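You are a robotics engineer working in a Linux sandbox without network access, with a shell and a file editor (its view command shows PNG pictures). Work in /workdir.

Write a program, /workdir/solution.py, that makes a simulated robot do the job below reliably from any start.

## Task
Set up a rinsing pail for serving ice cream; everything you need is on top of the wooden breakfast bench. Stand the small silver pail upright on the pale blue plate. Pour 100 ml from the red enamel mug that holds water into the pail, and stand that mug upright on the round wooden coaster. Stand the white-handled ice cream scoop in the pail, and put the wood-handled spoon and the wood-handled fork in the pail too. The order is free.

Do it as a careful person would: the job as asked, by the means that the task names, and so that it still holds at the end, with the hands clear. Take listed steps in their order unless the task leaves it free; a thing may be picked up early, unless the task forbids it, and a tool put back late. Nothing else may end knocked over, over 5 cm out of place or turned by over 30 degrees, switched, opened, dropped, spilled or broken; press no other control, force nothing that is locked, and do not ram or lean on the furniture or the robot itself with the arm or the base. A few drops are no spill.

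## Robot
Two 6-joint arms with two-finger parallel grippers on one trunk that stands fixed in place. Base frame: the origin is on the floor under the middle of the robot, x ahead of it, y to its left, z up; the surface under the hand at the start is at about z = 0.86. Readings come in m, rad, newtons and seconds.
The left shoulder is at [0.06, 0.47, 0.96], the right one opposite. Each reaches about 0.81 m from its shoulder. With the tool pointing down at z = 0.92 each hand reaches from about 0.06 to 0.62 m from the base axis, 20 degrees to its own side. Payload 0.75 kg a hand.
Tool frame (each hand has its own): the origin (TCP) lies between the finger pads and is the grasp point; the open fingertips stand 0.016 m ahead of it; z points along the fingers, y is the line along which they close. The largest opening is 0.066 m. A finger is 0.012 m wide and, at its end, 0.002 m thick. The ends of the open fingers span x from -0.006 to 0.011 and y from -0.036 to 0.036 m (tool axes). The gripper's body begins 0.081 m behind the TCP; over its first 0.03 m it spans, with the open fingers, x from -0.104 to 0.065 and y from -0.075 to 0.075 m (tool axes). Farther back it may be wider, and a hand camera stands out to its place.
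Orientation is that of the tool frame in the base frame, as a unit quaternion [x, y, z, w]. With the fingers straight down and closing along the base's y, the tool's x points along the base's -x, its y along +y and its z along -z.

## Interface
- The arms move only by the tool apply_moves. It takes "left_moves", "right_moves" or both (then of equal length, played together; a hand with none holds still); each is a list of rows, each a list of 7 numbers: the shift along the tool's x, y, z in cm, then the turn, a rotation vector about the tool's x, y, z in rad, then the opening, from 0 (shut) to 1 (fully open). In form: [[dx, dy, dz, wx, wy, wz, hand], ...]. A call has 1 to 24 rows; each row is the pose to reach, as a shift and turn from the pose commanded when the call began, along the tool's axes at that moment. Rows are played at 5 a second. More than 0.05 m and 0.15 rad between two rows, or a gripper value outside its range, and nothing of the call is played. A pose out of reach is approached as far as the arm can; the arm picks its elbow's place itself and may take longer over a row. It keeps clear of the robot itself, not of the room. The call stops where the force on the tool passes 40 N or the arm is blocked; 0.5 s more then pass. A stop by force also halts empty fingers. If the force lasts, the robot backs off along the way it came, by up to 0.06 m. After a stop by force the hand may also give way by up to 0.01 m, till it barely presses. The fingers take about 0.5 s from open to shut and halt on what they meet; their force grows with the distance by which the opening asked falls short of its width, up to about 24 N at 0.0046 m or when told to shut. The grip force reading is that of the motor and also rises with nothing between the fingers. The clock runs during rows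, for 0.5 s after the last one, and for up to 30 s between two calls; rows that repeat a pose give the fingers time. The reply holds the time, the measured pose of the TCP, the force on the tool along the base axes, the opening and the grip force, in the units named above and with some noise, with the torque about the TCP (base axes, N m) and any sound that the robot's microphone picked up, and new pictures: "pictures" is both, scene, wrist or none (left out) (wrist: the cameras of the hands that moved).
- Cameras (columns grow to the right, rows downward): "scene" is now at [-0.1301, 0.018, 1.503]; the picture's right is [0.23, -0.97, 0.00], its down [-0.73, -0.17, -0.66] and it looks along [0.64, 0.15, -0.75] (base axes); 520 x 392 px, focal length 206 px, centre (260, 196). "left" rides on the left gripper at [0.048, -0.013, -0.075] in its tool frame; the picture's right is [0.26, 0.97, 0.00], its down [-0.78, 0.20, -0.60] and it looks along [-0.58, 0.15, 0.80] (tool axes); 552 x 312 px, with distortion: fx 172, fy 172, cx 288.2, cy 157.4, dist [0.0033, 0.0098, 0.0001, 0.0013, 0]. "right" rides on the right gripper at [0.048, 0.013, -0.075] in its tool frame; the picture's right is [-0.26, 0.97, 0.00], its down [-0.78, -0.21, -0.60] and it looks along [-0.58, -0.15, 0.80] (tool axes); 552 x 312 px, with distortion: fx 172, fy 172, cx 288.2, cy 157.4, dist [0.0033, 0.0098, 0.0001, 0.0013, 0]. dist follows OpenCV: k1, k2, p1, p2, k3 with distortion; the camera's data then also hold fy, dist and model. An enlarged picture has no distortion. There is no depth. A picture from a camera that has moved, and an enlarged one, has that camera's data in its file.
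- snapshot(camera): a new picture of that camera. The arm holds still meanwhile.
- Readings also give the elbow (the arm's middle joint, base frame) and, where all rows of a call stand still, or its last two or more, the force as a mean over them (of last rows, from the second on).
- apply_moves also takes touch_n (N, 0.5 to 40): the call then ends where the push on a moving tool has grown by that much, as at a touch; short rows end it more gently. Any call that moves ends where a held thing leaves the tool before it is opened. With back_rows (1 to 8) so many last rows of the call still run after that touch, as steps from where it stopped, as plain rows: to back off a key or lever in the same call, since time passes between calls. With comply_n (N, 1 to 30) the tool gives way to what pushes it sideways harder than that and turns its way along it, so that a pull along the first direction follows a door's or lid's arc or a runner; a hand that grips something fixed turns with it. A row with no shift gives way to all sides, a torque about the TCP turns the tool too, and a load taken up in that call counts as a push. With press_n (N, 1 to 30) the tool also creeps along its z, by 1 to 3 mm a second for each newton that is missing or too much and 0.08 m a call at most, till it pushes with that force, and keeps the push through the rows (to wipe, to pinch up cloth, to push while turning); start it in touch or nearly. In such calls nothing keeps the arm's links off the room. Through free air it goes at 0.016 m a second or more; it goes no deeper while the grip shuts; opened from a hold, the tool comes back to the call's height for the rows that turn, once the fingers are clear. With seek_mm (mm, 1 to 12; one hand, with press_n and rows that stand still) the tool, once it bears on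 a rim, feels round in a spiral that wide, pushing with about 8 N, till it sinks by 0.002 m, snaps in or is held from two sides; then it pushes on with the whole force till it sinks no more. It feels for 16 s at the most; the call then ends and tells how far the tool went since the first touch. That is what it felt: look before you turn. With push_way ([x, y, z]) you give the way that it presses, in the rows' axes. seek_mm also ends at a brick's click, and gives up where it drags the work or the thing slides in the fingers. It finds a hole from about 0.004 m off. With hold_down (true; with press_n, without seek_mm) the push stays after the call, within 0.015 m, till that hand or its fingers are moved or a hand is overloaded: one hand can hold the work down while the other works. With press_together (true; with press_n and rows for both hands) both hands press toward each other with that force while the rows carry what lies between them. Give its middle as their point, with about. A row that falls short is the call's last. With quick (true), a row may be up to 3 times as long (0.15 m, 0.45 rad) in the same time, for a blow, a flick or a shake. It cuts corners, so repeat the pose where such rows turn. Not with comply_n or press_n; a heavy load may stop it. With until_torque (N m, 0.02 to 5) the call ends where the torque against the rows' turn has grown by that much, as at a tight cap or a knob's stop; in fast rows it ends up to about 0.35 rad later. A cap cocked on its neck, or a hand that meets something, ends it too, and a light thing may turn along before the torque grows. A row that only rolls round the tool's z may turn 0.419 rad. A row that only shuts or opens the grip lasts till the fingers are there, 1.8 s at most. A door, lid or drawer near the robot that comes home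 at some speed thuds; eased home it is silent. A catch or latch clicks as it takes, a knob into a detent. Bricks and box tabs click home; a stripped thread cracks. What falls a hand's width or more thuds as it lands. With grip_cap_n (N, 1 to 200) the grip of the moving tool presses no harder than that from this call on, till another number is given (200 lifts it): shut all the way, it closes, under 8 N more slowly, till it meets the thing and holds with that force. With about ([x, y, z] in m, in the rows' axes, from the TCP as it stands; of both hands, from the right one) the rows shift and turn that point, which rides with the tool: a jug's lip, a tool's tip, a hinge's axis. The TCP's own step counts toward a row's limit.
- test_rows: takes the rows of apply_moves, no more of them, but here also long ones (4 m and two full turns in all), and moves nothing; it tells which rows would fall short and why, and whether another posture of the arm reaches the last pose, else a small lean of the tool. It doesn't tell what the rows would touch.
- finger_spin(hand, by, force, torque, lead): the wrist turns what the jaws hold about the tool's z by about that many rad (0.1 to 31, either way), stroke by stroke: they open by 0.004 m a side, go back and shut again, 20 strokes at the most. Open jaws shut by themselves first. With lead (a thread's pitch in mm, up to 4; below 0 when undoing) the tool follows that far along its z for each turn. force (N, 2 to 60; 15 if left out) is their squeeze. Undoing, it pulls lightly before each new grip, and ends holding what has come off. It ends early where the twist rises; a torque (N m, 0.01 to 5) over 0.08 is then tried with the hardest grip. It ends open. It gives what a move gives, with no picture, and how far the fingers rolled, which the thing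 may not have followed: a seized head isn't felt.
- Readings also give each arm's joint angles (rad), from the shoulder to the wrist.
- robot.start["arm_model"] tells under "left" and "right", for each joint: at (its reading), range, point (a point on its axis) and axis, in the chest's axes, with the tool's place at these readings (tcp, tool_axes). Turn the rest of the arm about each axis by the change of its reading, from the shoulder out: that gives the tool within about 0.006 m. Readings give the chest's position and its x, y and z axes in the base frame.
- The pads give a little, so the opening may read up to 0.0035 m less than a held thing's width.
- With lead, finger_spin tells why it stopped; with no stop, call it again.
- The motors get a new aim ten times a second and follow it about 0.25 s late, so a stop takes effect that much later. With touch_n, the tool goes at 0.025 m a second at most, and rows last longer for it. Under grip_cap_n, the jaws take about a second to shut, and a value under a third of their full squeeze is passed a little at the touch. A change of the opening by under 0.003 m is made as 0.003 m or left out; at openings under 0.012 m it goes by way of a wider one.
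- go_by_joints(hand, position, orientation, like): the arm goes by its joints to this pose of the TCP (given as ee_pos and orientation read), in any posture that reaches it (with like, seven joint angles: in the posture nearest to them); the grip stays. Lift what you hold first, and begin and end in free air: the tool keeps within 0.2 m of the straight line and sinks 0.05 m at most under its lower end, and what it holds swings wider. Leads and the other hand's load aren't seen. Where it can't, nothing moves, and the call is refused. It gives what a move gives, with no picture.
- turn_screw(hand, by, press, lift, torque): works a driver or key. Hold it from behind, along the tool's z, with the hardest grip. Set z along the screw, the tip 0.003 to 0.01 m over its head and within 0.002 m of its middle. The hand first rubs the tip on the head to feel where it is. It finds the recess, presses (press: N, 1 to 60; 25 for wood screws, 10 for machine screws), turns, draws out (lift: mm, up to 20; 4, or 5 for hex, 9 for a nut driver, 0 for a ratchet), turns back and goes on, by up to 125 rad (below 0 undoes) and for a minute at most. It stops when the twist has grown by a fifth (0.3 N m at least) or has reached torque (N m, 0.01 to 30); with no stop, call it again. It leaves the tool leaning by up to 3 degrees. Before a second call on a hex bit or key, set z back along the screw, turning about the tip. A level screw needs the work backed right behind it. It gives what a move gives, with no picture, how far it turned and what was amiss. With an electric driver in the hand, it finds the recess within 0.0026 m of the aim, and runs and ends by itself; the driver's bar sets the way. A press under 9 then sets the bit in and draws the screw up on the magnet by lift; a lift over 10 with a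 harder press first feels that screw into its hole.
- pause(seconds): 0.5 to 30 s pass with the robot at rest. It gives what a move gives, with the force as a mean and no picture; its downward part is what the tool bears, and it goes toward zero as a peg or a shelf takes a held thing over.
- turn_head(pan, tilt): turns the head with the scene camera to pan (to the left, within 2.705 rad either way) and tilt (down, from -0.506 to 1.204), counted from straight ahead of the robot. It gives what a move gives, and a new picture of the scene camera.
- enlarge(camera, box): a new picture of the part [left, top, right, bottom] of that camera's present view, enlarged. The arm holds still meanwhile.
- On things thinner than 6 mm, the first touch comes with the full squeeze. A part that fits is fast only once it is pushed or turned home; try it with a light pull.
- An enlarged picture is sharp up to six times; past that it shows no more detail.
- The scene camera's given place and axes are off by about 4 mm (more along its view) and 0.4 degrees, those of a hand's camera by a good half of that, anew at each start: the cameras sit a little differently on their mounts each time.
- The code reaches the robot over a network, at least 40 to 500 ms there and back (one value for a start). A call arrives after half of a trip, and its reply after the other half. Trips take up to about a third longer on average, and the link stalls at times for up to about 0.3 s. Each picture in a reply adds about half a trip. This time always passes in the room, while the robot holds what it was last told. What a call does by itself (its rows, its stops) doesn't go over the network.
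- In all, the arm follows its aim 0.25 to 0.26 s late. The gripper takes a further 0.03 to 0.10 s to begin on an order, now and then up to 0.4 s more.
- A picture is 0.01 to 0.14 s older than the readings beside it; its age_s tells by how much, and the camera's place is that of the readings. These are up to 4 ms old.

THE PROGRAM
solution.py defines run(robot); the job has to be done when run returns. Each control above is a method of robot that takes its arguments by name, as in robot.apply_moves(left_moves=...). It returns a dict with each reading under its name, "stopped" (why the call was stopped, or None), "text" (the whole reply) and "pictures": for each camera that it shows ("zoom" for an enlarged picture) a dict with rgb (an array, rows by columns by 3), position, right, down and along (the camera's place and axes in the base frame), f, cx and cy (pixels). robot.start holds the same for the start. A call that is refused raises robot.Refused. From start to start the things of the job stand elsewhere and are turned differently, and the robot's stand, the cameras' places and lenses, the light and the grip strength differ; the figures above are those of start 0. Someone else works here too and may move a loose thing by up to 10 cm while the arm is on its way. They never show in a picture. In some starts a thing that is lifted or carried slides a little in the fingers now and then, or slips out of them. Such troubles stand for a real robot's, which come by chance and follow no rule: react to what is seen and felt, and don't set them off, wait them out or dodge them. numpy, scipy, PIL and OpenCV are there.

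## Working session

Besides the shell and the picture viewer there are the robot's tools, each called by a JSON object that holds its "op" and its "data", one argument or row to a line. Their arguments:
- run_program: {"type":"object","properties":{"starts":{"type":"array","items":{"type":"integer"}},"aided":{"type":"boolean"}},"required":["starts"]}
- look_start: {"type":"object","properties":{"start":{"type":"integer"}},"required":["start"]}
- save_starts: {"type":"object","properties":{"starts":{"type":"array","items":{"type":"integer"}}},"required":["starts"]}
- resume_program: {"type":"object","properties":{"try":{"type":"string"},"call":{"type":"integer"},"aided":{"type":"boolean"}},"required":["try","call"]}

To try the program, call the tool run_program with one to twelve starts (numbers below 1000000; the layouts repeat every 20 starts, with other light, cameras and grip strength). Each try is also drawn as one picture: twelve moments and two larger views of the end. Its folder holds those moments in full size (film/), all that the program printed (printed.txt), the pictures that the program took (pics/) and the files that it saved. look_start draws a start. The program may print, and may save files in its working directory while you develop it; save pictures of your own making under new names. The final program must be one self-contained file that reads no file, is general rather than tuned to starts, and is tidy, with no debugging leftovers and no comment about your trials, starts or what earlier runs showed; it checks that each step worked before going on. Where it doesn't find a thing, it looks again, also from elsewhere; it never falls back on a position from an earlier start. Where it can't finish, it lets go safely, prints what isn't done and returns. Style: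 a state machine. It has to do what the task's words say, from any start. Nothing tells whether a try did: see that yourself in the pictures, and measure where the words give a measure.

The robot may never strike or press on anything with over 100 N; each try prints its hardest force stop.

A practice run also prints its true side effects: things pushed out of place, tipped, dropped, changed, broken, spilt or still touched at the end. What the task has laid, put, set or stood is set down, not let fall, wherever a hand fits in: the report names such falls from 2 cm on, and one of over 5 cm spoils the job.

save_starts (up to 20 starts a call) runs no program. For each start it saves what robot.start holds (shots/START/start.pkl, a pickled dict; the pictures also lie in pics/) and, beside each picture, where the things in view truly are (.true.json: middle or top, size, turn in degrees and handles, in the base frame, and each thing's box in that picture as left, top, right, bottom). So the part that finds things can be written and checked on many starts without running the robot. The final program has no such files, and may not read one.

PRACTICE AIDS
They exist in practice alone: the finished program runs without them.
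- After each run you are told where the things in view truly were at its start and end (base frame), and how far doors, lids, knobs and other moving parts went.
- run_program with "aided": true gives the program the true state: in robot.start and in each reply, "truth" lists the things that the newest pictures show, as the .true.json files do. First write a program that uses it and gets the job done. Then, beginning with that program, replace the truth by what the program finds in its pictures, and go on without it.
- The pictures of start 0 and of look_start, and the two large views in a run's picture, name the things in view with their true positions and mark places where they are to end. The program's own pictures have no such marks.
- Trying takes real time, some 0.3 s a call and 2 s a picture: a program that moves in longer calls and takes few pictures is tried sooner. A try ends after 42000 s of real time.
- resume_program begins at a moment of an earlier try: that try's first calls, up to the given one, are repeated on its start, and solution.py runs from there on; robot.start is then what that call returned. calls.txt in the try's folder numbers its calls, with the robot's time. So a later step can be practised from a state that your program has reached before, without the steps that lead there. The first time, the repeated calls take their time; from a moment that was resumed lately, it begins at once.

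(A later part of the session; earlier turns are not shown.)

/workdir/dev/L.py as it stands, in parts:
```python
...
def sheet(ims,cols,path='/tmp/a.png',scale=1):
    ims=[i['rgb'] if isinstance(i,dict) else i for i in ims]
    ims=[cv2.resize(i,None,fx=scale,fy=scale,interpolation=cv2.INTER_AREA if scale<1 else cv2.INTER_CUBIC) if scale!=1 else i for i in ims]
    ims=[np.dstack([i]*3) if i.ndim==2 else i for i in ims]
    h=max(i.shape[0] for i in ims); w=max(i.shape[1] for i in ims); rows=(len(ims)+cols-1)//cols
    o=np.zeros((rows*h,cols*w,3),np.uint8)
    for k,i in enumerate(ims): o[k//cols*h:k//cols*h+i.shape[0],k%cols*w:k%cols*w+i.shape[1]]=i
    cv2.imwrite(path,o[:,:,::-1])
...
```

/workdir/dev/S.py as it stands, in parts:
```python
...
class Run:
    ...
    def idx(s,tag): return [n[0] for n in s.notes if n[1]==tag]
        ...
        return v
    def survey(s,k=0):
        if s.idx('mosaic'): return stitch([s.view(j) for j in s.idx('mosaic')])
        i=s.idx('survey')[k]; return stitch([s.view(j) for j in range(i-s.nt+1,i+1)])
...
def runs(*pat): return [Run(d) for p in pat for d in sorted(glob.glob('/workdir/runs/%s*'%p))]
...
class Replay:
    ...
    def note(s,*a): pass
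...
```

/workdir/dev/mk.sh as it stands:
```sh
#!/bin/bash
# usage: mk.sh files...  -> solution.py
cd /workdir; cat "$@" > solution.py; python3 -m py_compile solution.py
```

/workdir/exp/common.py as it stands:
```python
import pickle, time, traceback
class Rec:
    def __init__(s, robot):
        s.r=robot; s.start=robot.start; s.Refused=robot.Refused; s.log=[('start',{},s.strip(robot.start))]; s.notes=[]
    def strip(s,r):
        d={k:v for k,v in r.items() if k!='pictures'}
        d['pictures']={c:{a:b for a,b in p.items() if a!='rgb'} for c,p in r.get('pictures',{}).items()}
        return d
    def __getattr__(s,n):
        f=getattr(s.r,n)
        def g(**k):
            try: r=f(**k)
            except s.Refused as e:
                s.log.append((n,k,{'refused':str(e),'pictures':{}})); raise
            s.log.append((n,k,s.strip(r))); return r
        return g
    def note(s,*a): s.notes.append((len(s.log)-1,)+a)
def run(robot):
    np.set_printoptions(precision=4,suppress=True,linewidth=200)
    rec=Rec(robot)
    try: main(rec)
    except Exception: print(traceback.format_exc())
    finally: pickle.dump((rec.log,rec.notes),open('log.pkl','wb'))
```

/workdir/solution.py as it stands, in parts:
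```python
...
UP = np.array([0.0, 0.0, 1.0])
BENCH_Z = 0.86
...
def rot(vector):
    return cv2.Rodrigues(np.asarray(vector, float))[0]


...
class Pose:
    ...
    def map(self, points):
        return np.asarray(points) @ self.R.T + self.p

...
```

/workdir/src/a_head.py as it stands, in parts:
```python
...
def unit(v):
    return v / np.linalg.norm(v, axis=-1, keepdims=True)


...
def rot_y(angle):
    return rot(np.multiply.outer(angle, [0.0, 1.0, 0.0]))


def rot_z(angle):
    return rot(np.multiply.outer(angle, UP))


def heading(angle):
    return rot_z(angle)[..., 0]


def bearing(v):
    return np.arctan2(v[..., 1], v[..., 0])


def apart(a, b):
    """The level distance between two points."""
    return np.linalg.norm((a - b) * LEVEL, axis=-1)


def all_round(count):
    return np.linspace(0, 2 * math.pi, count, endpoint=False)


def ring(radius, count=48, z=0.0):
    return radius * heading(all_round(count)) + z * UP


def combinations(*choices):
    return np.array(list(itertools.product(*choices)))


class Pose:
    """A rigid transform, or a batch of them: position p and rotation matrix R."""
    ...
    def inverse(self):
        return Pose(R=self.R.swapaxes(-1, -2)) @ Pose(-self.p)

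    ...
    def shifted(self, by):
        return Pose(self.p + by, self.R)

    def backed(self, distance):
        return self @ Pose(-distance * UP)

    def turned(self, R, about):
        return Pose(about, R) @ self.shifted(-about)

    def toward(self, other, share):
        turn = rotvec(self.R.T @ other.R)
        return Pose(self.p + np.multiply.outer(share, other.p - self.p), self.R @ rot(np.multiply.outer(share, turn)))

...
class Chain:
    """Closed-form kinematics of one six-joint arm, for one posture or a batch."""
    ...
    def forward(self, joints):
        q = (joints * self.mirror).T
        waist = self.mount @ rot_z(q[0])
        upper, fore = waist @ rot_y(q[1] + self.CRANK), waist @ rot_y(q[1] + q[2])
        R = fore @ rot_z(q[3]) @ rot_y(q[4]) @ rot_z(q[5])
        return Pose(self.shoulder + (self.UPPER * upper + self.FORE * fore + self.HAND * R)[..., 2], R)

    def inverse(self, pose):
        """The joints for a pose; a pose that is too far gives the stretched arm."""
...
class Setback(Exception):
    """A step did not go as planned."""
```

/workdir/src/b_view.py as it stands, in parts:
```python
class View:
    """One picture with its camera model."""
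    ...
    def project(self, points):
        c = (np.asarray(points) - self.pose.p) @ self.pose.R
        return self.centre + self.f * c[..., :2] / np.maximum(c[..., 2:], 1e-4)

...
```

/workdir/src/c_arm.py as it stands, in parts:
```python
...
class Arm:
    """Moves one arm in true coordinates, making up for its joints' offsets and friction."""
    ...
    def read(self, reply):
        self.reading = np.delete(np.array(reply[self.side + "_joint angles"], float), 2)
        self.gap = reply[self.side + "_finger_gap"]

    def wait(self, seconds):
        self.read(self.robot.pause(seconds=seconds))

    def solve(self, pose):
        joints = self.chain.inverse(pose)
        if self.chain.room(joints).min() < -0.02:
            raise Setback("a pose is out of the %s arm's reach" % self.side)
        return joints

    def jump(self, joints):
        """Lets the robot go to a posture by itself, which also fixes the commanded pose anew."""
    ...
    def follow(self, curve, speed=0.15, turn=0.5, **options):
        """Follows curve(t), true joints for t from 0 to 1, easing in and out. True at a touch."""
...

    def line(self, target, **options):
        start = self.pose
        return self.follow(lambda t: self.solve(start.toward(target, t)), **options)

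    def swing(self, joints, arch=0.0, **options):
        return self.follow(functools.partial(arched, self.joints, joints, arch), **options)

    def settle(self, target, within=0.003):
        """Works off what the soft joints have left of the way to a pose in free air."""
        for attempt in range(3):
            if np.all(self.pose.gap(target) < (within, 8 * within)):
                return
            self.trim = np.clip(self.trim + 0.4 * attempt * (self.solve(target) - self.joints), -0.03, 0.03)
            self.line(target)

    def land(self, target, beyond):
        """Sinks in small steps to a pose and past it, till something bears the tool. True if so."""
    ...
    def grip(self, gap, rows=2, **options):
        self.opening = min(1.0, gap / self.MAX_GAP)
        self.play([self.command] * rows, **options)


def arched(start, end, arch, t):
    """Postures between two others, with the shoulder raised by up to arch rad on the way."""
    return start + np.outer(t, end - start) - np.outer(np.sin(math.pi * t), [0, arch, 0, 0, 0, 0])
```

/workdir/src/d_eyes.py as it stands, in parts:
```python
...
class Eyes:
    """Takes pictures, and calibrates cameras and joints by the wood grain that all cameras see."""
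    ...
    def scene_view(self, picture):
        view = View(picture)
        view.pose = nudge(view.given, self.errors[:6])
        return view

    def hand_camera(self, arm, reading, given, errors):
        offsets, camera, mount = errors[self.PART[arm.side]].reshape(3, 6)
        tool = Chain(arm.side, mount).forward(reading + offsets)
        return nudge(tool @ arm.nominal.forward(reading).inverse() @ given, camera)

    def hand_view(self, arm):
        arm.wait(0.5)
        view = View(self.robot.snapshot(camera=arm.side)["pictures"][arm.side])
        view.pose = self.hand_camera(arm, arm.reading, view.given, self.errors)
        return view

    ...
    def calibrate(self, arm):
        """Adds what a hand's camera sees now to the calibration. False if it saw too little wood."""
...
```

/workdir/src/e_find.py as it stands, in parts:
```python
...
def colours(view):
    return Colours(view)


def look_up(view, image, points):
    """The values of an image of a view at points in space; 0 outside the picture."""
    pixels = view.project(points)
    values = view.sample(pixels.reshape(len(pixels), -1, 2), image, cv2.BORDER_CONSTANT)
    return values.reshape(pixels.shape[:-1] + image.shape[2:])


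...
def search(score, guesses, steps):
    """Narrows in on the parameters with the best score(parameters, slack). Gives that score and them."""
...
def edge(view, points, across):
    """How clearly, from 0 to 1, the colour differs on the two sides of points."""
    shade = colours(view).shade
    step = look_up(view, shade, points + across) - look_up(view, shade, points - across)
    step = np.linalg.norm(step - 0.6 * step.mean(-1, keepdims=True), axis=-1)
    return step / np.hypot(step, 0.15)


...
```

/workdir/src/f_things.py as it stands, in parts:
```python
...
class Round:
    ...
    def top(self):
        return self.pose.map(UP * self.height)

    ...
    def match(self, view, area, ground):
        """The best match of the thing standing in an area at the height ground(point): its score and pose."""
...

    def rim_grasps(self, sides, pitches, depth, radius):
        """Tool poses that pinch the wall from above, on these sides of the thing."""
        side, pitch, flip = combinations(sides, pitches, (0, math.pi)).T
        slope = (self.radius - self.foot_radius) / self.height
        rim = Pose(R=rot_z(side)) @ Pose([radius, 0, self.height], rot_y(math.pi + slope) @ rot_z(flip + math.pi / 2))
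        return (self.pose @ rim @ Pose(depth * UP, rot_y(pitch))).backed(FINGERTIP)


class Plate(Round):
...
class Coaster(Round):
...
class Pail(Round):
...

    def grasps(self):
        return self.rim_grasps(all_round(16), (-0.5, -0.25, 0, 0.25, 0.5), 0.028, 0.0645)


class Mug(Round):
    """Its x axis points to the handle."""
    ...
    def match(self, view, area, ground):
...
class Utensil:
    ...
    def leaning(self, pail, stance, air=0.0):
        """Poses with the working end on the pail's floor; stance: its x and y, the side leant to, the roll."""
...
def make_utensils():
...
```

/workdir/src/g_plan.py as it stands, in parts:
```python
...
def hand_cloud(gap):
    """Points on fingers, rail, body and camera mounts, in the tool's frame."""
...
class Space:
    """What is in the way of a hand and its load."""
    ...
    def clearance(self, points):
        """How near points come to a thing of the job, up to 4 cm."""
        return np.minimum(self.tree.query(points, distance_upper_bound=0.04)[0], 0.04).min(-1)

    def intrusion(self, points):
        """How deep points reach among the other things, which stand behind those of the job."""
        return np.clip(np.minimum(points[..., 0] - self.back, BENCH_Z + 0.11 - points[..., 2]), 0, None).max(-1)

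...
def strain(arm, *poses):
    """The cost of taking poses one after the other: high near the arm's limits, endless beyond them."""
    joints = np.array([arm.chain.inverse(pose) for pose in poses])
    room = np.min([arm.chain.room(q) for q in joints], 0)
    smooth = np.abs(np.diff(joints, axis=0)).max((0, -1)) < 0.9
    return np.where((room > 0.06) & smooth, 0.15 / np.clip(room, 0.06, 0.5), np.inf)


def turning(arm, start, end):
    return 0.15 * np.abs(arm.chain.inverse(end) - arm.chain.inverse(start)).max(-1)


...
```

```bash
cd /workdir && python3 - <<'EOF'
s=open('src/g_plan.py').read()
i=s.index('def turning(')
s=s[:i]+'''def turning(arm, start, end, limit):
    most = np.abs(arm.chain.inverse(end) - arm.chain.inverse(start)).max(-1)
    return np.where(most < limit, 0.15 * most, np.inf)


def cheapest(rough, extra):
    """The least of rough[i] + extra(i) and its index; extra is never negative, and asked for only where needed."""
    best = np.inf, None
    for i in np.argsort(rough)[:200]:
        if rough[i] >= best[0]:
            break
        best = min(best, (rough[i] + extra(i), i), key=lambda pair: pair[0])
    return best


class Errand:
    """Taking a thing to a goal: which arm does it, how it holds the thing, and where it lets go."""

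    HOVER = 0.065

    def __init__(self, thing, goal, world):
        self.thing, self.goal, self.world = thing, goal, world
        self.arm = self.hold = None
        self.rise = 0.024 if thing.hollow else 0.125 if goal else 0.04
        self.limit = 2.7 if thing.hollow else np.inf

    @property
    def grasp(self):
        return self.thing.pose @ self.hold.inverse()

    def hover(self, tool):
        return tool.backed(self.HOVER) if self.thing.hollow else tool.shifted(self.HOVER * UP)

    def places(self):
        """The poses in which the thing may be left, and their costs."""
        thing, goal = self.thing, self.goal
        if thing.hollow:
            poses, costs = Pose(goal.top, rot_z(all_round(24))), 0.0
        elif goal:
            feet = np.r_[ring(0.02, 8), ring(0, 1)]
            stances = [(x, y, side, roll) for x, y, _ in feet for side in all_round(18) for roll in all_round(12)]
            poses = thing.leaning(goal, np.array(stances), 0.01).shifted(0.002 * UP)
            costs = 1.5 * np.maximum(0, np.arcsin(-poses.R[:, 2, 0]) - 0.9)
        else:
            x, y, yaw = combinations(np.linspace(self.world.front + 0.06, self.world.back - 0.1, 4),
                                     np.linspace(-0.06, 0.06, 5), all_round(16)).T
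            poses = Pose(np.c_[x, y, 0 * x + BENCH_Z], rot_z(yaw)) @ Pose([-thing.holds[0], 0, thing.height / 2])
            costs = np.where(poses.map([[thing.length, 0, 0]])[:, 0, 0] > self.world.front, 0.0, np.inf)
        space = self.world.space(thing, goal if thing.hollow else None)
        costs += space.cost(np.concatenate([poses.shifted(z * UP).map(thing.cloud[::5]) for z in np.arange(0, self.rise, 0.025)], 1))
        return poses[np.isfinite(costs)], costs[np.isfinite(costs)]

    def best_release(self, arm, hold, start, places, costs, space):
        tools = places @ hold.inverse()
        costs = (costs + strain(arm, tools.shifted(self.rise * UP), tools, tools.backed(0.05))
                 + turning(arm, start, tools, self.limit))
        cost, i = cheapest(costs, lambda j: space.cost(tools[j].map(hand_cloud(self.thing.opening)), 0.006))
        return cost, None if i is None else tools[i]

    def release(self):
        """The tool's pose for letting go of the thing as it is held now."""
        tool = self.best_release(self.arm, self.hold, self.arm.pose, *self.places(), self.world.space(self.thing))[1]
        if tool is None:
            raise Setback("no way to set the %s down" % self.thing.name)
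        return tool

    def plan(self, arms, whim):
        """Chooses arm and hold, the more at random the greater whim is. Gives their cost."""
        thing, space, places = self.thing, self.world.space(self.thing), self.places()
        grasps = thing.grasps()
        holds = grasps.inverse() @ thing.pose
        near = space.cost(grasps.map(hand_cloud(thing.opening)))
        costs = np.concatenate([near + strain(arm, self.hover(grasps), grasps, grasps.shifted(0.04 * UP)) for arm in arms])
        choices = list(itertools.product(arms, range(len(near))))

        def rest(k):
            arm, i = choices[k]
            return self.best_release(arm, holds[i], grasps[i], *places, space)[0]

        cost, k = cheapest(costs + whim * np.random.random(len(costs)), rest) if len(places[1]) else (np.inf, None)
        if k is not None:
            self.arm, self.hold = choices[k][0], holds[choices[k][1]]
        return cost


class Pour:
    """Tilting the held mug over the pail, about the lip that lies opposite the fingers."""

    TILTS = np.linspace(0, 1.55, 12)
    AHEAD, AIR = 0.0, 0.018

    def __init__(self, errand, pail):
        self.errand, self.mug, self.pail = errand, errand.thing, pail
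        arm, sides = errand.arm, all_round(24)
        tools = [self.tool(np.full(len(sides), tilt), sides) for tilt in self.TILTS]
        costs = strain(arm, *tools) + turning(arm, arm.pose, tools[0], errand.limit)
        if not np.isfinite(costs.min()):
            raise Setback("no way to tilt the mug over the pail")
        self.side = sides[costs.argmin()]

    def tool(self, tilt, side):
        mug, hand = self.mug, self.errand.hold.inverse()
        overhang = (self.pail.radius + self.AHEAD + 0.004) / np.maximum(np.tan(tilt), 1e-3)
        height = self.AIR + np.minimum(mug.height * np.cos(tilt), overhang)
        lip = Pose(self.pail.top + self.AHEAD * heading(side) + np.multiply.outer(height, UP), rot_z(side) @ rot_y(tilt))
        return lip @ Pose([-mug.radius, 0, -mug.height], rot_z(math.pi - bearing(hand.p))) @ hand

    def tilt(self, start, end, turn):
        arm = self.errand.arm
        arm.follow(lambda t: arm.solve(self.tool(start + t * (end - start), self.side)), turn=turn)
'''
open('src/g_plan.py','w').write(s)

s=open('src/c_arm.py').read()
s=s.replace('''    def line(self, target, **options):
        start = self.pose
        return self.follow(lambda t: self.solve(start.toward(target, t)), **options)
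''','''    def line(self, target, hold=Pose(), **options):
        """Goes to a pose so that the tool, or what it holds, moves straight."""
        start = self.pose @ hold
        return self.follow(lambda t: self.solve(start.toward(target @ hold, t) @ hold.inverse()), **options)
''')
open('src/c_arm.py','w').write(s)

s=open('src/d_eyes.py').read()
i=s.index('    def hand_view('); j=s.index('    def survey(')
s=s[:i]+'''    def enlarged(self, camera, frame, point, focal):
        half = frame.size / 2 * frame.f / focal
        middle = np.clip(frame.project(point), half, frame.size - half)
        return self.robot.enlarge(camera=camera, box=np.r_[middle - half, middle + half].tolist())["pictures"]["zoom"]

    def hand_view(self, arm, point=None, focal=None):
        """A picture of a hand's camera; enlarged to that focal length round a point if one is given."""
        arm.wait(0.5)
        view = View(self.robot.snapshot(camera=arm.side)["pictures"][arm.side])
        view.pose = self.hand_camera(arm, arm.reading, view.given, self.errors)
        if focal:
            view = View(self.enlarged(arm.side, view, point, focal))
            view.pose = self.hand_camera(arm, arm.reading, view.given, self.errors)
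        return view

    def turn_head(self, pan, tilt):
        self.frame = self.scene_view(self.robot.turn_head(pan=pan, tilt=tilt)["pictures"]["scene"])

    def close_up(self, point, focal):
        """A picture of the scene camera, enlarged to that focal length round a point."""
        return self.scene_view(self.enlarged("scene", self.frame, point, focal))

'''+s[j:]
open('src/d_eyes.py','w').write(s)

s=open('src/f_things.py').read()
s=s.replace('''    def grasps(self):
        return self.rim_grasps(np.radians(''','''    def fit_bead(self, view, pose, tilt=0.0):
        """Refines a pose on the metal bead along the rim, letting it tilt in such steps. Gives score and pose."""
        red = colours(view).red

        def moved(guess):
            return pose.turned(rot(np.insert(guess[..., 3:], 2, 0, -1)), pose.map(self.height * UP)).shifted(guess[..., :3])

        def score(guesses, slack):
            bead = moved(guesses).map(ring(self.radius, 60, self.height))
            across = unit(np.cross(np.roll(bead, 1, 1) - np.roll(bead, -1, 1), bead - view.pose.p))
            sides = [(bead + 0.0019 * side * across, (slack - 0.0008) * side * across) for side in (-1, 1)]
            return sum(edge(view, at, step) * (1 - look_up(view, red, at - step)) for at, step in sides).mean(1) / 2

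        best, guess = search(score, np.zeros((1, 5)), (0.0007, 0.0007, 0.06 * tilt, tilt, tilt))
        return best, moved(guess)

    def water(self, view, pose):
        """The millilitres in the mug, from the water line on its far wall, or None if that is not seen."""
        levels = np.arange(0.003, self.height - 0.009, 0.0002)
        far = bearing(-pose.inverse().map(view.pose.p)) + np.linspace(-0.9, 0.9, 41)
        foot = pose.map(self.bore * heading(far))
        line = foot + np.multiply.outer(levels[:, None] - (foot - pose.p)[:, 2] / pose.R[2, 2], pose.R[:, 2])
        redness = look_up(view, colours(view).shade, line) @ (1, -0.3, -0.7)
        shown = self.open_to(view, pose, line, self.bore)
        step = (np.clip(redness[8:] - redness[:-8], -0.6, 0.6) * shown[:-8]).sum(1) / (shown[:-8].sum(1) + 4)
        if step.max() < 0.12:
            return None
        near = np.clip(step - 0.6 * step.max(), 0, None) * (np.abs(np.arange(len(step)) - step.argmax()) < 10)
        return 1e6 * math.pi * self.bore ** 2 * (np.average(levels[4:-4], weights=near) - self.floor)

    def tilt_keeping(self, millilitres):
        """The tilt at which just that much stays in the mug."""
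        tilts, across = np.linspace(0.05, 1.55, 200), np.linspace(-1, 1, 201)
        depth = np.maximum(self.height - self.floor - np.outer(np.tan(tilts), self.bore * (1 + across)), 0)
        kept = 1e6 * math.pi * self.bore ** 2 * np.average(depth, axis=1, weights=np.sqrt(1 - across ** 2))
        return np.interp(-millilitres, -kept, tilts)

    def grasps(self):
        return self.rim_grasps(np.radians(''')
s=s.replace('''    def rim_grasps(''','''    def open_to(self, view, pose, points, mouth):
        """Which points the wall does not hide: those over the rim, and those seen through the mouth."""
        eye, points = (pose.inverse().map(p) - self.height * UP for p in (view.pose.p, points))
        crossing = points + (eye - points) * points[..., 2:] / (points[..., 2:] - eye[2])
        return (points[..., 2] > 0) | (apart(crossing, 0) < mouth)

    def rim_grasps(''',1)
open('src/f_things.py','w').write(s)
EOF
cat > src/h_job.py <<'EOF'


# ---------------------------------------------------------------- the job

class World:
    """Where the things were last seen."""

    AREA = (0.12, 0.64, -0.6, 0.8)

    def __init__(self):
        self.plate, self.coaster, self.pail, self.mug = Plate(), Coaster(), Pail(), Mug()
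        self.utensils = make_utensils()
        self.things = [self.plate, self.coaster, self.pail, self.mug] + self.utensils
        self.front = self.back = 0.0

    def ground(self, point):
        mats = [mat for mat in (self.plate, self.coaster) if mat.pose and apart(point, mat.top) < mat.radius]
        return max([BENCH_Z] + [mat.top[2] for mat in mats])

    def space(self, *left_out):
        return Space([thing for thing in self.things if thing.pose and thing not in left_out], self.back)

    def locate(self, thing, view, area=AREA):
        score, pose = thing.match(view, area, self.ground if thing.hollow else lambda point: BENCH_Z)
        if score >= thing.enough:
            thing.pose = pose
        return score >= thing.enough

    def inside(self, utensil):
        return utensil.pose is not None and utensil.pose.R[2, 0] < -0.2


class Job:
    """The state machine: each state is a method that returns the next one."""

    def __init__(self, robot):
        self.robot = robot
        self.arms = Arm(robot, "left"), Arm(robot, "right")
        self.eyes, self.world = Eyes(robot, self.arms), World()
        self.errand, self.setbacks = None, collections.Counter()
        self.filling, self.poured = None, 0.0

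    def run(self):
        state = self.prepare
        while state:
            state = state()

    def prepare(self):
        for arm in self.arms:
            arm.jump(arm.PARK)
        self.eyes.turn_head(*self.eyes.HEAD)
        self.eyes.bench = self.eyes.survey()
        for arm in self.arms:
            for posture in self.eyes.POSTURES:
                arm.swing(posture)
                self.eyes.calibrate(arm)
            arm.jump(arm.PARK)
        return self.inspect

    def inspect(self):
        world = self.world
        self.eyes.bench = view = self.eyes.survey()
        for thing in world.things:
            if not world.locate(thing, view):
                print("not seen:", thing.name)
        world.back = max([world.back] + [thing.pose.map(thing.cloud)[:, 0].max() + 0.015 for thing in world.things])
        world.front = min(thing.middle[0] for thing in world.things) - 0.03
        return self.choose

    def choose(self):
        world = self.world
        todo = [(world.pail, world.plate)] if apart(world.pail.top, world.plate.top) > 0.03 else []
        todo += [(world.mug, world.coaster)] if apart(world.mug.top, world.coaster.top) > 0.012 else []
        todo += [(utensil, world.pail) for utensil in world.utensils if not world.inside(utensil)]
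        if not todo:
            return None
        self.errand = Errand(*todo[0], world)
        if self.errand.thing is world.mug:
            view = self.eyes.close_up(world.mug.top, 2400)
            world.mug.pose = world.mug.fit_bead(view, world.mug.pose)[1]
            self.filling = world.mug.water(view, world.mug.pose)
        print("plan", self.errand.thing.name, self.errand.plan(self.arms, 0), self.filling)
        return self.approach

    def travel(self, arm, target, load=np.zeros((0, 3)), left_out=None):
        space, start, end = self.world.space(left_out), arm.joints, arm.solve(target)
        cloud = np.r_[hand_cloud(0.04), load]
        for arch in np.arange(0, 0.8, 0.1):
            points = arm.chain.forward(arched(start, end, arch, np.linspace(0, 1, 40))).map(cloud)
            free = np.minimum(space.clearance(points), points[..., 2].min(1) - BENCH_Z) - space.intrusion(points + (0.03, 0, -0.03))
            if np.all(free >= np.minimum(0.03, np.minimum(free[0] + np.linspace(0, 0.2, 40), free[-1] + np.linspace(0.2, 0, 40)) - 0.004)):
                break
        arm.swing(end, arch)

    def approach(self):
        errand = self.errand
        arm, thing = errand.arm, errand.thing
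        arm.opening = thing.opening / arm.MAX_GAP
        self.travel(arm, errand.hover(errand.grasp))
        self.eyes.calibrate(arm)
        self.eyes.close_up(thing.middle, 1000)
        return self.take

    def take(self):
        errand = self.errand
        arm, thing, grasp = errand.arm, errand.thing, errand.grasp
        arm.line(errand.hover(grasp).toward(grasp, 0.35), speed=0.06)
        arm.settle(errand.hover(grasp).toward(grasp, 0.35))
        if thing.height < 0.015:
            arm.line(grasp.shifted(0.006 * UP), speed=0.05)
            print("landed", arm.land(grasp, 0.013), arm.pose.p - grasp.p)
        else:
            arm.line(grasp, speed=0.05)
        self.eyes.hand_view(arm)
        arm.grip(thing.wall + 0.009)
        arm.grip(0, 3)
        if arm.gap < thing.wall - 0.004 or arm.gap < 0.0015:
            raise Setback("missed")
        errand.hold = arm.pose.inverse() @ thing.pose.shifted(grasp.R[:, 1] * (grasp.R[:, 1] @ (arm.pose.p - grasp.p)))
        arm.loaded = thing.hollow
        arm.line(arm.pose.shifted(0.025 * UP), speed=0.05)
        self.eyes.hand_view(arm)
        self.eyes.close_up(thing.middle + 0.025 * UP, 1000)
        return self.pour if thing is self.world.mug else self.carry

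    def bear(self, target):
        errand = self.errand
        arm, thing, hold = errand.arm, errand.thing, errand.hold
        space, start, end = self.world.space(thing), arm.pose @ hold, target @ hold
        for z in max(start.p[2], end.p[2]) + np.arange(0, 0.13, 0.005):
            first, last = (pose.shifted((z - pose.p[2]) * UP) for pose in (start, end))
            free = space.clearance(first.toward(last, np.linspace(0, 1, 20)).map(thing.cloud))
            if free.min() > 0.018:
                break
        arm.line(first @ hold.inverse(), hold, speed=0.07)
        arm.line(last @ hold.inverse(), hold, speed=0.08, turn=0.4)
        arm.line(target, speed=0.06)
        arm.settle(target)

    def gauge(self):
        errand, mug = self.errand, self.world.mug
        arm = errand.arm
        arm.wait(1.0)
        view = self.eyes.hand_view(arm, (arm.pose @ errand.hold).map(0.07 * UP), 330)
        score, pose = mug.fit_bead(view, arm.pose @ errand.hold, 0.012)
        print("bead %.2f" % score, pose.p - (arm.pose @ errand.hold).p, np.degrees(pose.R[:2, 2]), mug.water(view, pose))
        return mug.water(view, pose)

    def pour(self):
        errand, mug = self.errand, self.world.mug
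        self.gauge()
        pour = Pour(errand, self.world.pail)
        self.bear(pour.tool(0.0, pour.side))
        self.eyes.close_up(self.world.pail.top, 1000)
        self.gauge()
        first, last = mug.tilt_keeping(self.filling) - 0.1, mug.tilt_keeping(self.filling - WANTED_ML)
        print("tilt", np.degrees([pour.side, first, last]))
        pour.tilt(0, first, 0.25)
        pour.tilt(first, last, 0.12)
        errand.arm.wait(3)
        self.eyes.close_up(self.world.pail.top, 1000)
        pour.tilt(last, 0, 0.3)
        self.gauge()
        return self.carry

    def carry(self):
        errand = self.errand
        arm, thing = errand.arm, errand.thing
        release = errand.release()
        over = release.shifted(errand.rise * UP)
        if thing.hollow:
            self.bear(over)
        else:
            arm.line(arm.pose.shifted(0.03 * UP), speed=0.07)
            self.travel(arm, over, errand.hold.map(thing.cloud), thing)
            arm.settle(over)
        self.eyes.hand_view(arm)
        self.eyes.close_up((arm.pose @ errand.hold).map(thing.cloud).mean(0) - 0.03 * UP, 900)
        if thing.hollow:
            arm.line(release.shifted(0.008 * UP), speed=0.04)
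            print("landed", arm.land(release, 0.02), arm.pose.p - release.p)
        else:
            arm.line(release, speed=0.05)
            print("lowered", arm.pose.p - release.p)
            self.eyes.close_up(self.world.pail.top, 900)
        arm.grip(thing.wall + 0.009)
        arm.grip(thing.opening)
        arm.loaded = False
        thing.pose = release @ errand.hold
        arm.line(arm.pose.backed(0.05), speed=0.06)
        self.travel(arm, arm.chain.forward(arm.PARK + (0.1, 0, 0, 0, 0, 0)))
        arm.jump(arm.PARK)
        self.eyes.close_up(self.world.pail.top, 1300)
        return self.inspect
EOF
cat > exp/aid.py <<'EOF'
NAMES={'pail':'ice pail','plate':'dessert plate','mug':'enamel camping mug','coaster':'birch coaster','scoop':'ice cream scoop','spoon':'wood-handled spoon','fork':'wood-handled fork'}
def main(robot):
    job=Job(robot)
    def hook(name):
        f=getattr(job,name)
        def g(*a,**k):
            e=job.errand
            robot.note('state',name,dict(errors=job.eyes.errors.copy(),poses={t.name:(t.pose.p,t.pose.R) for t in job.world.things if t.pose},thing=e and e.thing.name,arm=e and e.arm and e.arm.side,hold=e and e.hold and (e.hold.p,e.hold.R)))
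            return f(*a,**k)
        g.__name__=name
        setattr(job,name,g)
    for n,f in list(vars(Job).items()):
        if callable(f) and n not in('run','__init__'): hook(n)
    try: job.run()
    finally: robot.note('errors',job.eyes.errors.copy())
EOF
dev/mk.sh src/*.py exp/common.py exp/aid.py; cat > /tmp/t.py <<'EOF'
exec(open('/workdir/dev/S.py').read())
class A:
    def __init__(s,side): s.side=side; s.chain=Chain(side)
arms=A('left'),A('right')
for r in runs('005'):
    w=World(); v=r.survey(); print([w.locate(t,v) for t in w.things]); w.back=w.pail.top[0]+0.08
    v=r.view(r.idx('mug')[0]); sc,p=w.mug.fit_bead(v,w.mug.pose)
    print(r.name,'%.2f'%sc,p.p-w.mug.pose.p,np.degrees(bearing(p.R[:,0])),r.T['mug']['yaw'],w.mug.water(v,p))
    for a,b in((w.pail,w.plate),(w.mug,w.coaster),(w.utensils[0],w.pail),(w.utensils[1],w.pail)):
        t=time.time(); e=Errand(a,b,w); c=e.plan(arms,0); print('  ',a.name,'%.2f'%c,e.arm.side,e.arm.chain.inverse(e.grasp),'%.1fs'%(time.time()-t))
        e.arm.pose=e.grasp
        if a is w.mug: print(Pour(e,w.pail).side)
        a.pose=e.release()@e.hold
EOF
python3 /tmp/t.py
```

```text
[np.True_, np.True_, np.True_, np.True_, np.True_, np.True_, np.True_]
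005_start0 0.90 [0.003  0.0013 0.    ] 80.0 81.0 133.20716768206415
   pail 1.29 left [0.7661 0.6442 1.0748 0.5207 1.3194 1.4074] 0.2s
   mug 1.26 left [ 0.3536  0.0473  1.9636 -0.      1.1307  1.4008] 0.0s
3.665191429188092
   scoop 2.40 left [-0.1492 -0.1365  2.3789  0.      0.8992  1.0346] 2.6s
   spoon 2.57 right [0.7898 0.5346 1.4339 0.2514 1.2571 1.1859] 1.4s
[np.True_, np.True_, np.True_, np.True_, np.True_, np.True_, np.True_]
005_start5 0.91 [0.0026 0.001  0.    ] 84.99999999999999 88.0 124.71325342513342
   pail 1.29 left [0.7629 0.672  1.0255 0.5183 1.3397 1.4155] 0.2s
   mug 1.29 left [ 0.3942  0.1601  1.8135  0.      1.1679 -0.9148] 0.0s
1.0471975511965976
   scoop 2.04 left [ 0.7133  0.0152  2.2228 -0.2229  1.0713 -0.778 ] 2.7s
   spoon 2.35 right [0.1608 0.3571 1.9313 0.5958 1.39   0.669 ] 1.3s
[np.True_, np.True_, np.True_, np.True_, np.True_, np.True_, np.True_]
005_start6 0.86 [0.0032 0.0019 0.    ] 89.99999999999999 90.0 129.09838095226962
   pail 1.28 left [ 1.1899  0.5379  1.2593 -0.5318  1.2482 -1.3731] 0.2s
   mug 1.30 left [ 0.479  -0.034   2.0634  0.      1.1122 -1.0918] 0.0s
1.0471975511965976
   scoop 1.96 left [ 1.0284 -0.0843  2.4251 -0.3719  1.1951 -0.5753] 2.6s
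   spoon 2.37 right [ 1.2788 -0.2032  2.4782 -0.302   0.7417  1.1585] 1.3s
[np.True_, np.True_, np.True_, np.True_, np.True_, np.True_, np.True_]
005_start7 0.90 [0.0026 0.0013 0.    ] -65.00000000000004 -65.0 125.58247707928963
   pail 1.28 left [ 1.1703  0.5298  1.273  -0.5316  1.2337 -1.3874] 0.2s
   mug 1.28 left [ 0.279   0.0816  1.9193 -0.      1.1407 -1.2045] 0.0s
3.4033920413889422
   scoop 2.24 left [ 0.6997 -0.1046  2.3438 -0.      0.9024  2.277 ] 2.3s
   spoon 2.56 right [ 1.4724  0.437   1.7925 -0.5174  1.495  -0.6112] 1.2s
[np.True_, np.True_, np.True_, np.True_, np.True_, np.True_, np.True_]
005_start8 0.87 [0.0027 0.001  0.    ] 89.99999999999999 90.0 139.617347605299
   pail 1.28 left [ 0.9604  0.5535  1.2326 -0.5036  1.1465 -1.5879] 0.2s
   mug 1.27 left [0.232  0.3953 1.4623 0.     1.284  1.4538] 0.0s
1.308996938995747
   scoop 2.20 left [ 0.3842  0.0633  2.1385 -0.      0.9398  1.9558] 2.1s
   spoon 3.61 right [0.7805 0.7466 1.0534 0.0589 1.5847 0.2337] 1.0s
[np.True_, np.True_, np.True_, np.True_, np.True_, np.True_, np.True_]
005_start9 0.89 [0.0024 0.0013 0.    ] -175.00000000000003 -176.0 124.3480653613452
   pail 1.27 left [ 1.1297  0.3764  1.5248 -0.5499  1.1292 -1.3689] 0.2s
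   mug 1.33 left [ 0.2281 -0.0121  2.0372 -0.      1.1165 -0.0337] 0.0s
3.4033920413889422
   scoop 2.07 left [-0.8821  0.0208  2.296   0.4265  1.1777  0.6864] 2.0s
   spoon 2.33 left [ 1.6385  0.4292  1.8061 -0.8567  1.1232 -1.0607] 1.8s
```

{"op": "run_program", "data": {
  "starts": [0],
  "aided": true
}}

```text
start 0: the program ran to its end; ended at 324 s after 190 calls; force stops 1, the hardest at 40 N; side effects: orange half broken; orange half is still touched; picture: runs/007_start0/film.png
truly, at the start (base frame, m): ice pail middle [0.43, -0.03, 0.91], turned 90.0 degrees; dessert plate middle [0.39, 0.15, 0.866], turned 90.0 degrees; enamel camping mug middle [0.422, 0.351, 0.897], turned 81.0 degrees; birch coaster middle [0.424, 0.48, 0.864], turned 97.0 degrees; ice cream scoop middle [0.29, 0.451, 0.873], turned -113.0 degrees; wood-handled spoon middle [0.294, -0.073, 0.864], turned 62.0 degrees; wood-handled fork middle [0.33, -0.209, 0.864], turned 77.0 degrees; enamel water jug middle [0.573, -0.43, 0.945], turned -150.0 degrees; halved orange middle [0.558, 0.205, 0.892], turned 170.0 degrees; halved orange middle [0.558, 0.295, 0.892], turned -150.0 degrees; batter jug middle [0.583, -0.668, 0.92], turned -110.0 degrees; stoneware mug middle [0.561, 0.025, 0.905], turned -120.0 degrees; ground coffee jar middle [0.57, -0.23, 0.903], turned -90.0 degrees; small cutting board middle [0.6, 0.25, 0.867], turned 90.0 degrees
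truly, at the end (base frame, m): ice pail middle [0.398, 0.152, 0.923], turned 85.0 degrees; dessert plate middle [0.39, 0.15, 0.866], turned 90.0 degrees; enamel camping mug middle [0.433, 0.468, 0.906], turned -47.0 degrees; birch coaster middle [0.424, 0.48, 0.864], turned 97.0 degrees; ice cream scoop middle [0.42, 0.155, 0.946], turned 177.0 degrees; wood-handled spoon middle [0.294, -0.073, 0.864], turned 62.0 degrees; wood-handled fork middle [0.33, -0.209, 0.864], turned 77.0 degrees; halved orange middle [0.562, 0.203, 0.889], turned 170.0 degrees; small cutting board middle [0.6, 0.25, 0.867], turned 90.0 degrees; halved orange middle [0.643, 0.205, 0.892], turned 90.0 degrees; halved orange middle [0.558, 0.295, 0.892], turned -150.0 degrees; halved orange middle [0.643, 0.295, 0.892], turned 130.0 degrees; stoneware mug middle [0.561, 0.025, 0.905], turned -120.0 degrees; juice glass middle [0.78, 0.15, 0.91], turned 90.0 degrees; walnut middle [0.568, 0.416, 0.881], turned -20.0 degrees; walnut middle [0.629, 0.416, 0.881], turned 90.0 degrees
plan pail 1.286237056960524 None
landed True [ 0.0014 -0.0011 -0.0012]
plan mug 1.2533223612408337 133.41156011947314
bead 0.47 [0.0046 0.0002 0.0098] [-2.4762  0.2393] None
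bead 0.52 [-0.0045 -0.014   0.0084] [ 6.7676 12.6527] None
tilt [210.      36.7839  70.685 ]
bead 0.52 [ 0.0027 -0.0009  0.0091] [-0.2217  1.9437] None
landed True [ 0.0014  0.0004 -0.0007]
not seen: coaster
plan scoop 2.356019410868317 133.41156011947314
lowered [ 0.0003 -0.0001 -0.0032]
not seen: coaster
plan scoop 2.9736730018827364 133.41156011947314
Traceback (most recent call last):
  File "solution.py", line 1238, in run
    try: main(rec)
         ~~~~^^^^^
  File "solution.py", line 1254, in main
    try: job.run()
         ~~~~~~~^^
  File "solution.py", line 1069, in run
    state = state()
  File "solution.py", line 1249, in g
    return f(*a,**k)
  File "solution.py", line 1136, in take
    arm.line(grasp, speed=0.05)
    ~~~~~~~~^^^^^^^^^^^^^^^^^^^
  File "solution.py", line 339, in line
    return self.follow(lambda t: self.solve(start.toward(target @ hold, t) @ hold.inverse()), **options)
           ~~~~~~~~~~~^^^^^^^^^^^^^^^^^^^^^^^^^^^^^^^^^^^^^^^^^^^^^^^^^^^^^^^^^^^^^^^^^^^^^^^^^^^^^^^^^^
  File "solution.py", line 332, in follow
    if self.play(commands, **options):
       ~~~~~~~~~^^^^^^^^^^^^^^^^^^^^^
  File "solution.py", line 308, in play
    raise Setback(reply["stopped"] or "the %s arm fell short" % self.side)
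<run_path>.Setback: stopped in row 7 (left hand): the force on the tool passed its limit at 40 N (the readings are from after the stop); the commanded pose is now the measured one
```

```bash
cd /workdir && cat >> dev/S.py <<'EOF'
def _states(s,name=None): return [(n[0],n[2],n[3]) for n in s.notes if n[1]=='state' and name in(None,n[2])]
def _state_at(s,i): return [x for x in s.states() if x[0]<i][-1]
def _pics(s): return [i for i,e in enumerate(s.log) if e[2]['pictures'] and i>0]
Run.states=_states; Run.state_at=_state_at; Run.pics=_pics
def labelled(r,i):
    im=r.view(i).rgb.copy(); st=r.state_at(i); cv2.putText(im,'%d %s %s'%(i,st[1],st[2]['thing']),(25,20),0,0.55,(0,255,0),1,cv2.LINE_AA); return im
EOF
cat > /tmp/t.py <<'EOF'
exec(open('/workdir/dev/S.py').read())
r=runs('007')[0]
ids=[i for i in r.pics() if r.state_at(i)[1] not in('prepare','inspect')]
ids=[i for i in ids if not (r.log[i][0]=='snapshot' and r.log[i+1][0]=='enlarge' and r.log[i+1][1]['camera']!='scene')]
print(ids)
sheet([labelled(r,i) for i in ids[9:34]],5,scale=0.7)
EOF
python3 /tmp/t.py
```

```text
[51, 52, 57, 62, 63, 68, 69, 83, 88, 91, 92, 96, 101, 102, 106, 111, 115, 120, 125, 130, 131, 145, 152, 153, 157, 162, 163, 168, 169, 171, 178, 186, 187]
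```

View /tmp/a.png

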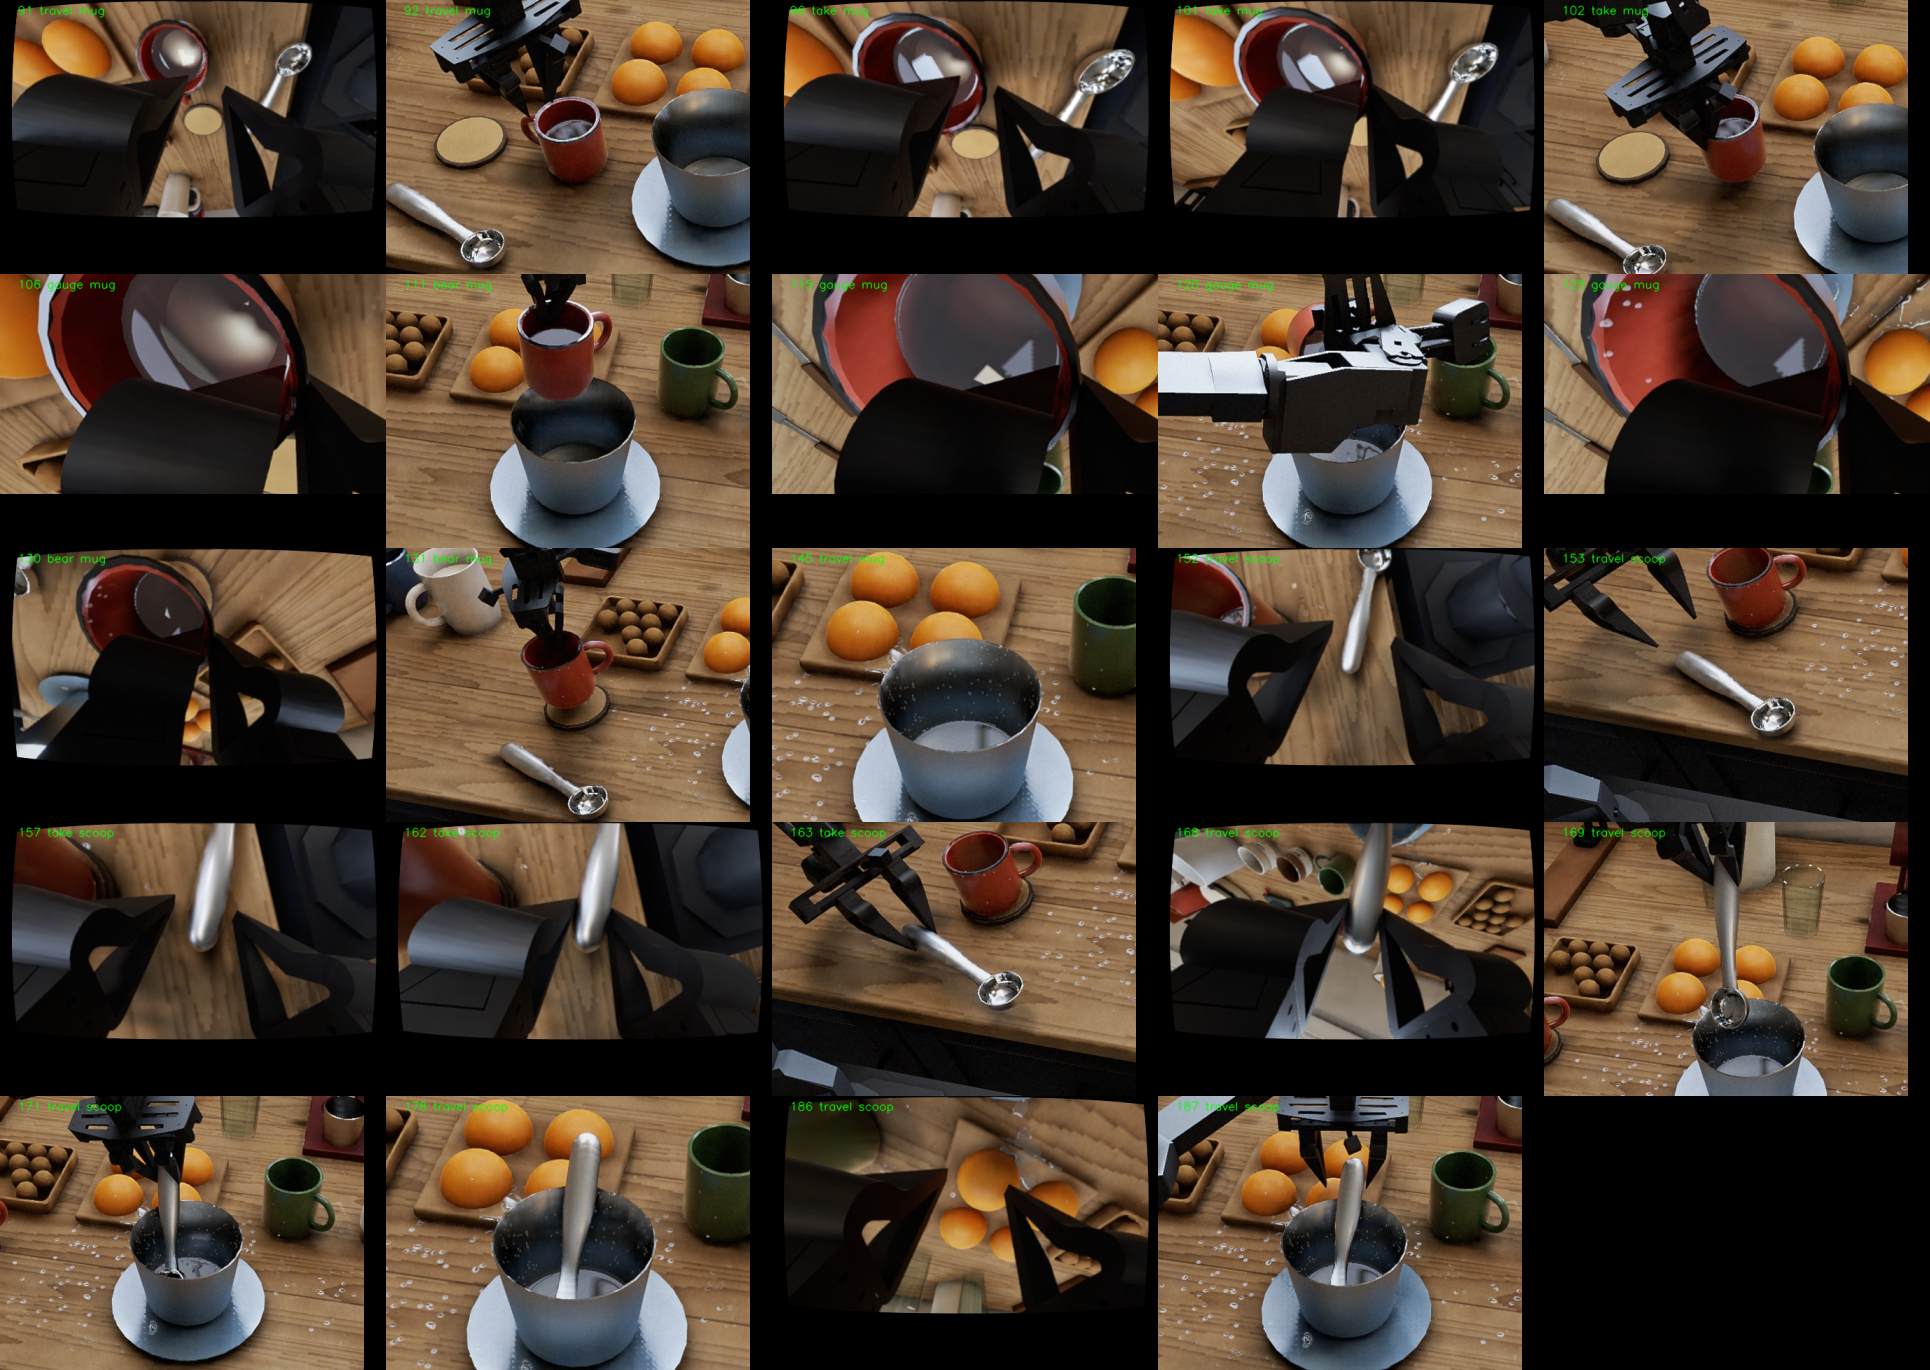

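```bash
cd /workdir && sed -n 100,112p runs/007_start0/calls.txt | cut -c1-120
cat > dev/inject.py <<'EOF'
# usage: inject.py RUNPAT STATE K -> exp/inj.py (state at that note)
exec(open('/workdir/dev/S.py').read())
r=runs(sys.argv[1])[0]; i,name,d=r.states(sys.argv[2])[int(sys.argv[3])]
L=lambda x:[np.asarray(a).tolist() for a in x]
open('/workdir/exp/inj.py','w').write('''
def inject(job):
    e=job.eyes; e.errors=np.array(%r)
    for each in job.arms:
        each.offsets, _, mount = e.errors[e.PART[each.side]].reshape(3, 6); each.chain = Chain(each.side, mount)
    P=%r
    for t in job.world.things: t.pose=Pose(*P[t.name])
    th={t.name:t for t in job.world.things}; name=%r
    job.errand=Errand(th[name],th[{'pail':'plate','mug':'coaster'}.get(name,'pail')],job.world)
    job.errand.arm=arm=[a for a in job.arms if a.side==%r][0]; job.errand.hold=Pose(*%r)
    job.world.back=0.515; arm.opening=0.0; arm.loaded=th[name].hollow
    arm.jump(arm.solve(arm.pose.shifted(0.02*UP))); e.turn_head(*e.HEAD)
    job.robot.note('errors',e.errors.copy())
'''%(d['errors'].tolist(),{k:L(v) for k,v in d['poses'].items()},d['thing'],d['arm'],L(d['hold'])))
print('resume at call',i)
EOF
python3 dev/inject.py 007 pour 0
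cat > exp/p1.py <<'EOF'
def main(robot):
    job=Job(robot); inject(job); eyes=job.eyes; arm=job.errand.arm; pail=job.world.pail; mug=job.world.mug
    Pour.AHEAD=0.02; Pour.AIR=0.008
    pour=Pour(job.errand,pail); pour.side=np.radians(-85)
    job.bear(pour.tool(0.0,pour.side).shifted(0.015*UP))
    last=0
    for deg in (38,46,52,58,64,70):
        pour.tilt(last,np.radians(deg),0.3); last=np.radians(deg)
        if deg>40: eyes.close_up(pail.top+0.01*UP,1700); robot.note('p')
    arm.wait(1); eyes.close_up(pail.top+0.01*UP,1700); robot.note('p')
    arm.wait(2); eyes.close_up(pail.top+0.01*UP,1700); robot.note('p')
    pour.tilt(last,0,0.4); eyes.close_up(pail.top+0.01*UP,1700); robot.note('p')
    eyes.close_up(pail.pose.p,600); robot.note('p'); print(truth(robot.log[-1][2])['ice pail'])
def truth(r): return {o['name']:o for o in r.get('truth',[])}
EOF
dev/mk.sh src/*.py exp/common.py exp/inj.py exp/p1.py
cat > dev/showp.py <<'EOF'
exec(open('/workdir/dev/S.py').read())
d=sorted(glob.glob('/workdir/runs/*'))[-1]; r=Run(d)
sheet([r.view(i).rgb for i in r.idx('p')],3)
EOF
```

```text
100 174.6 s pause
101 174.8 s snapshot
102 175.0 s enlarge
103 176.8 s pause
104 178.0 s pause
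105 178.1 s snapshot
106 178.4 s enlarge
107 181.3 s apply_moves
108 185.0 s apply_moves
109 188.7 s apply_moves
110 189.9 s apply_moves
111 190.1 s enlarge
112 191.9 s pause
resume at call 102
```

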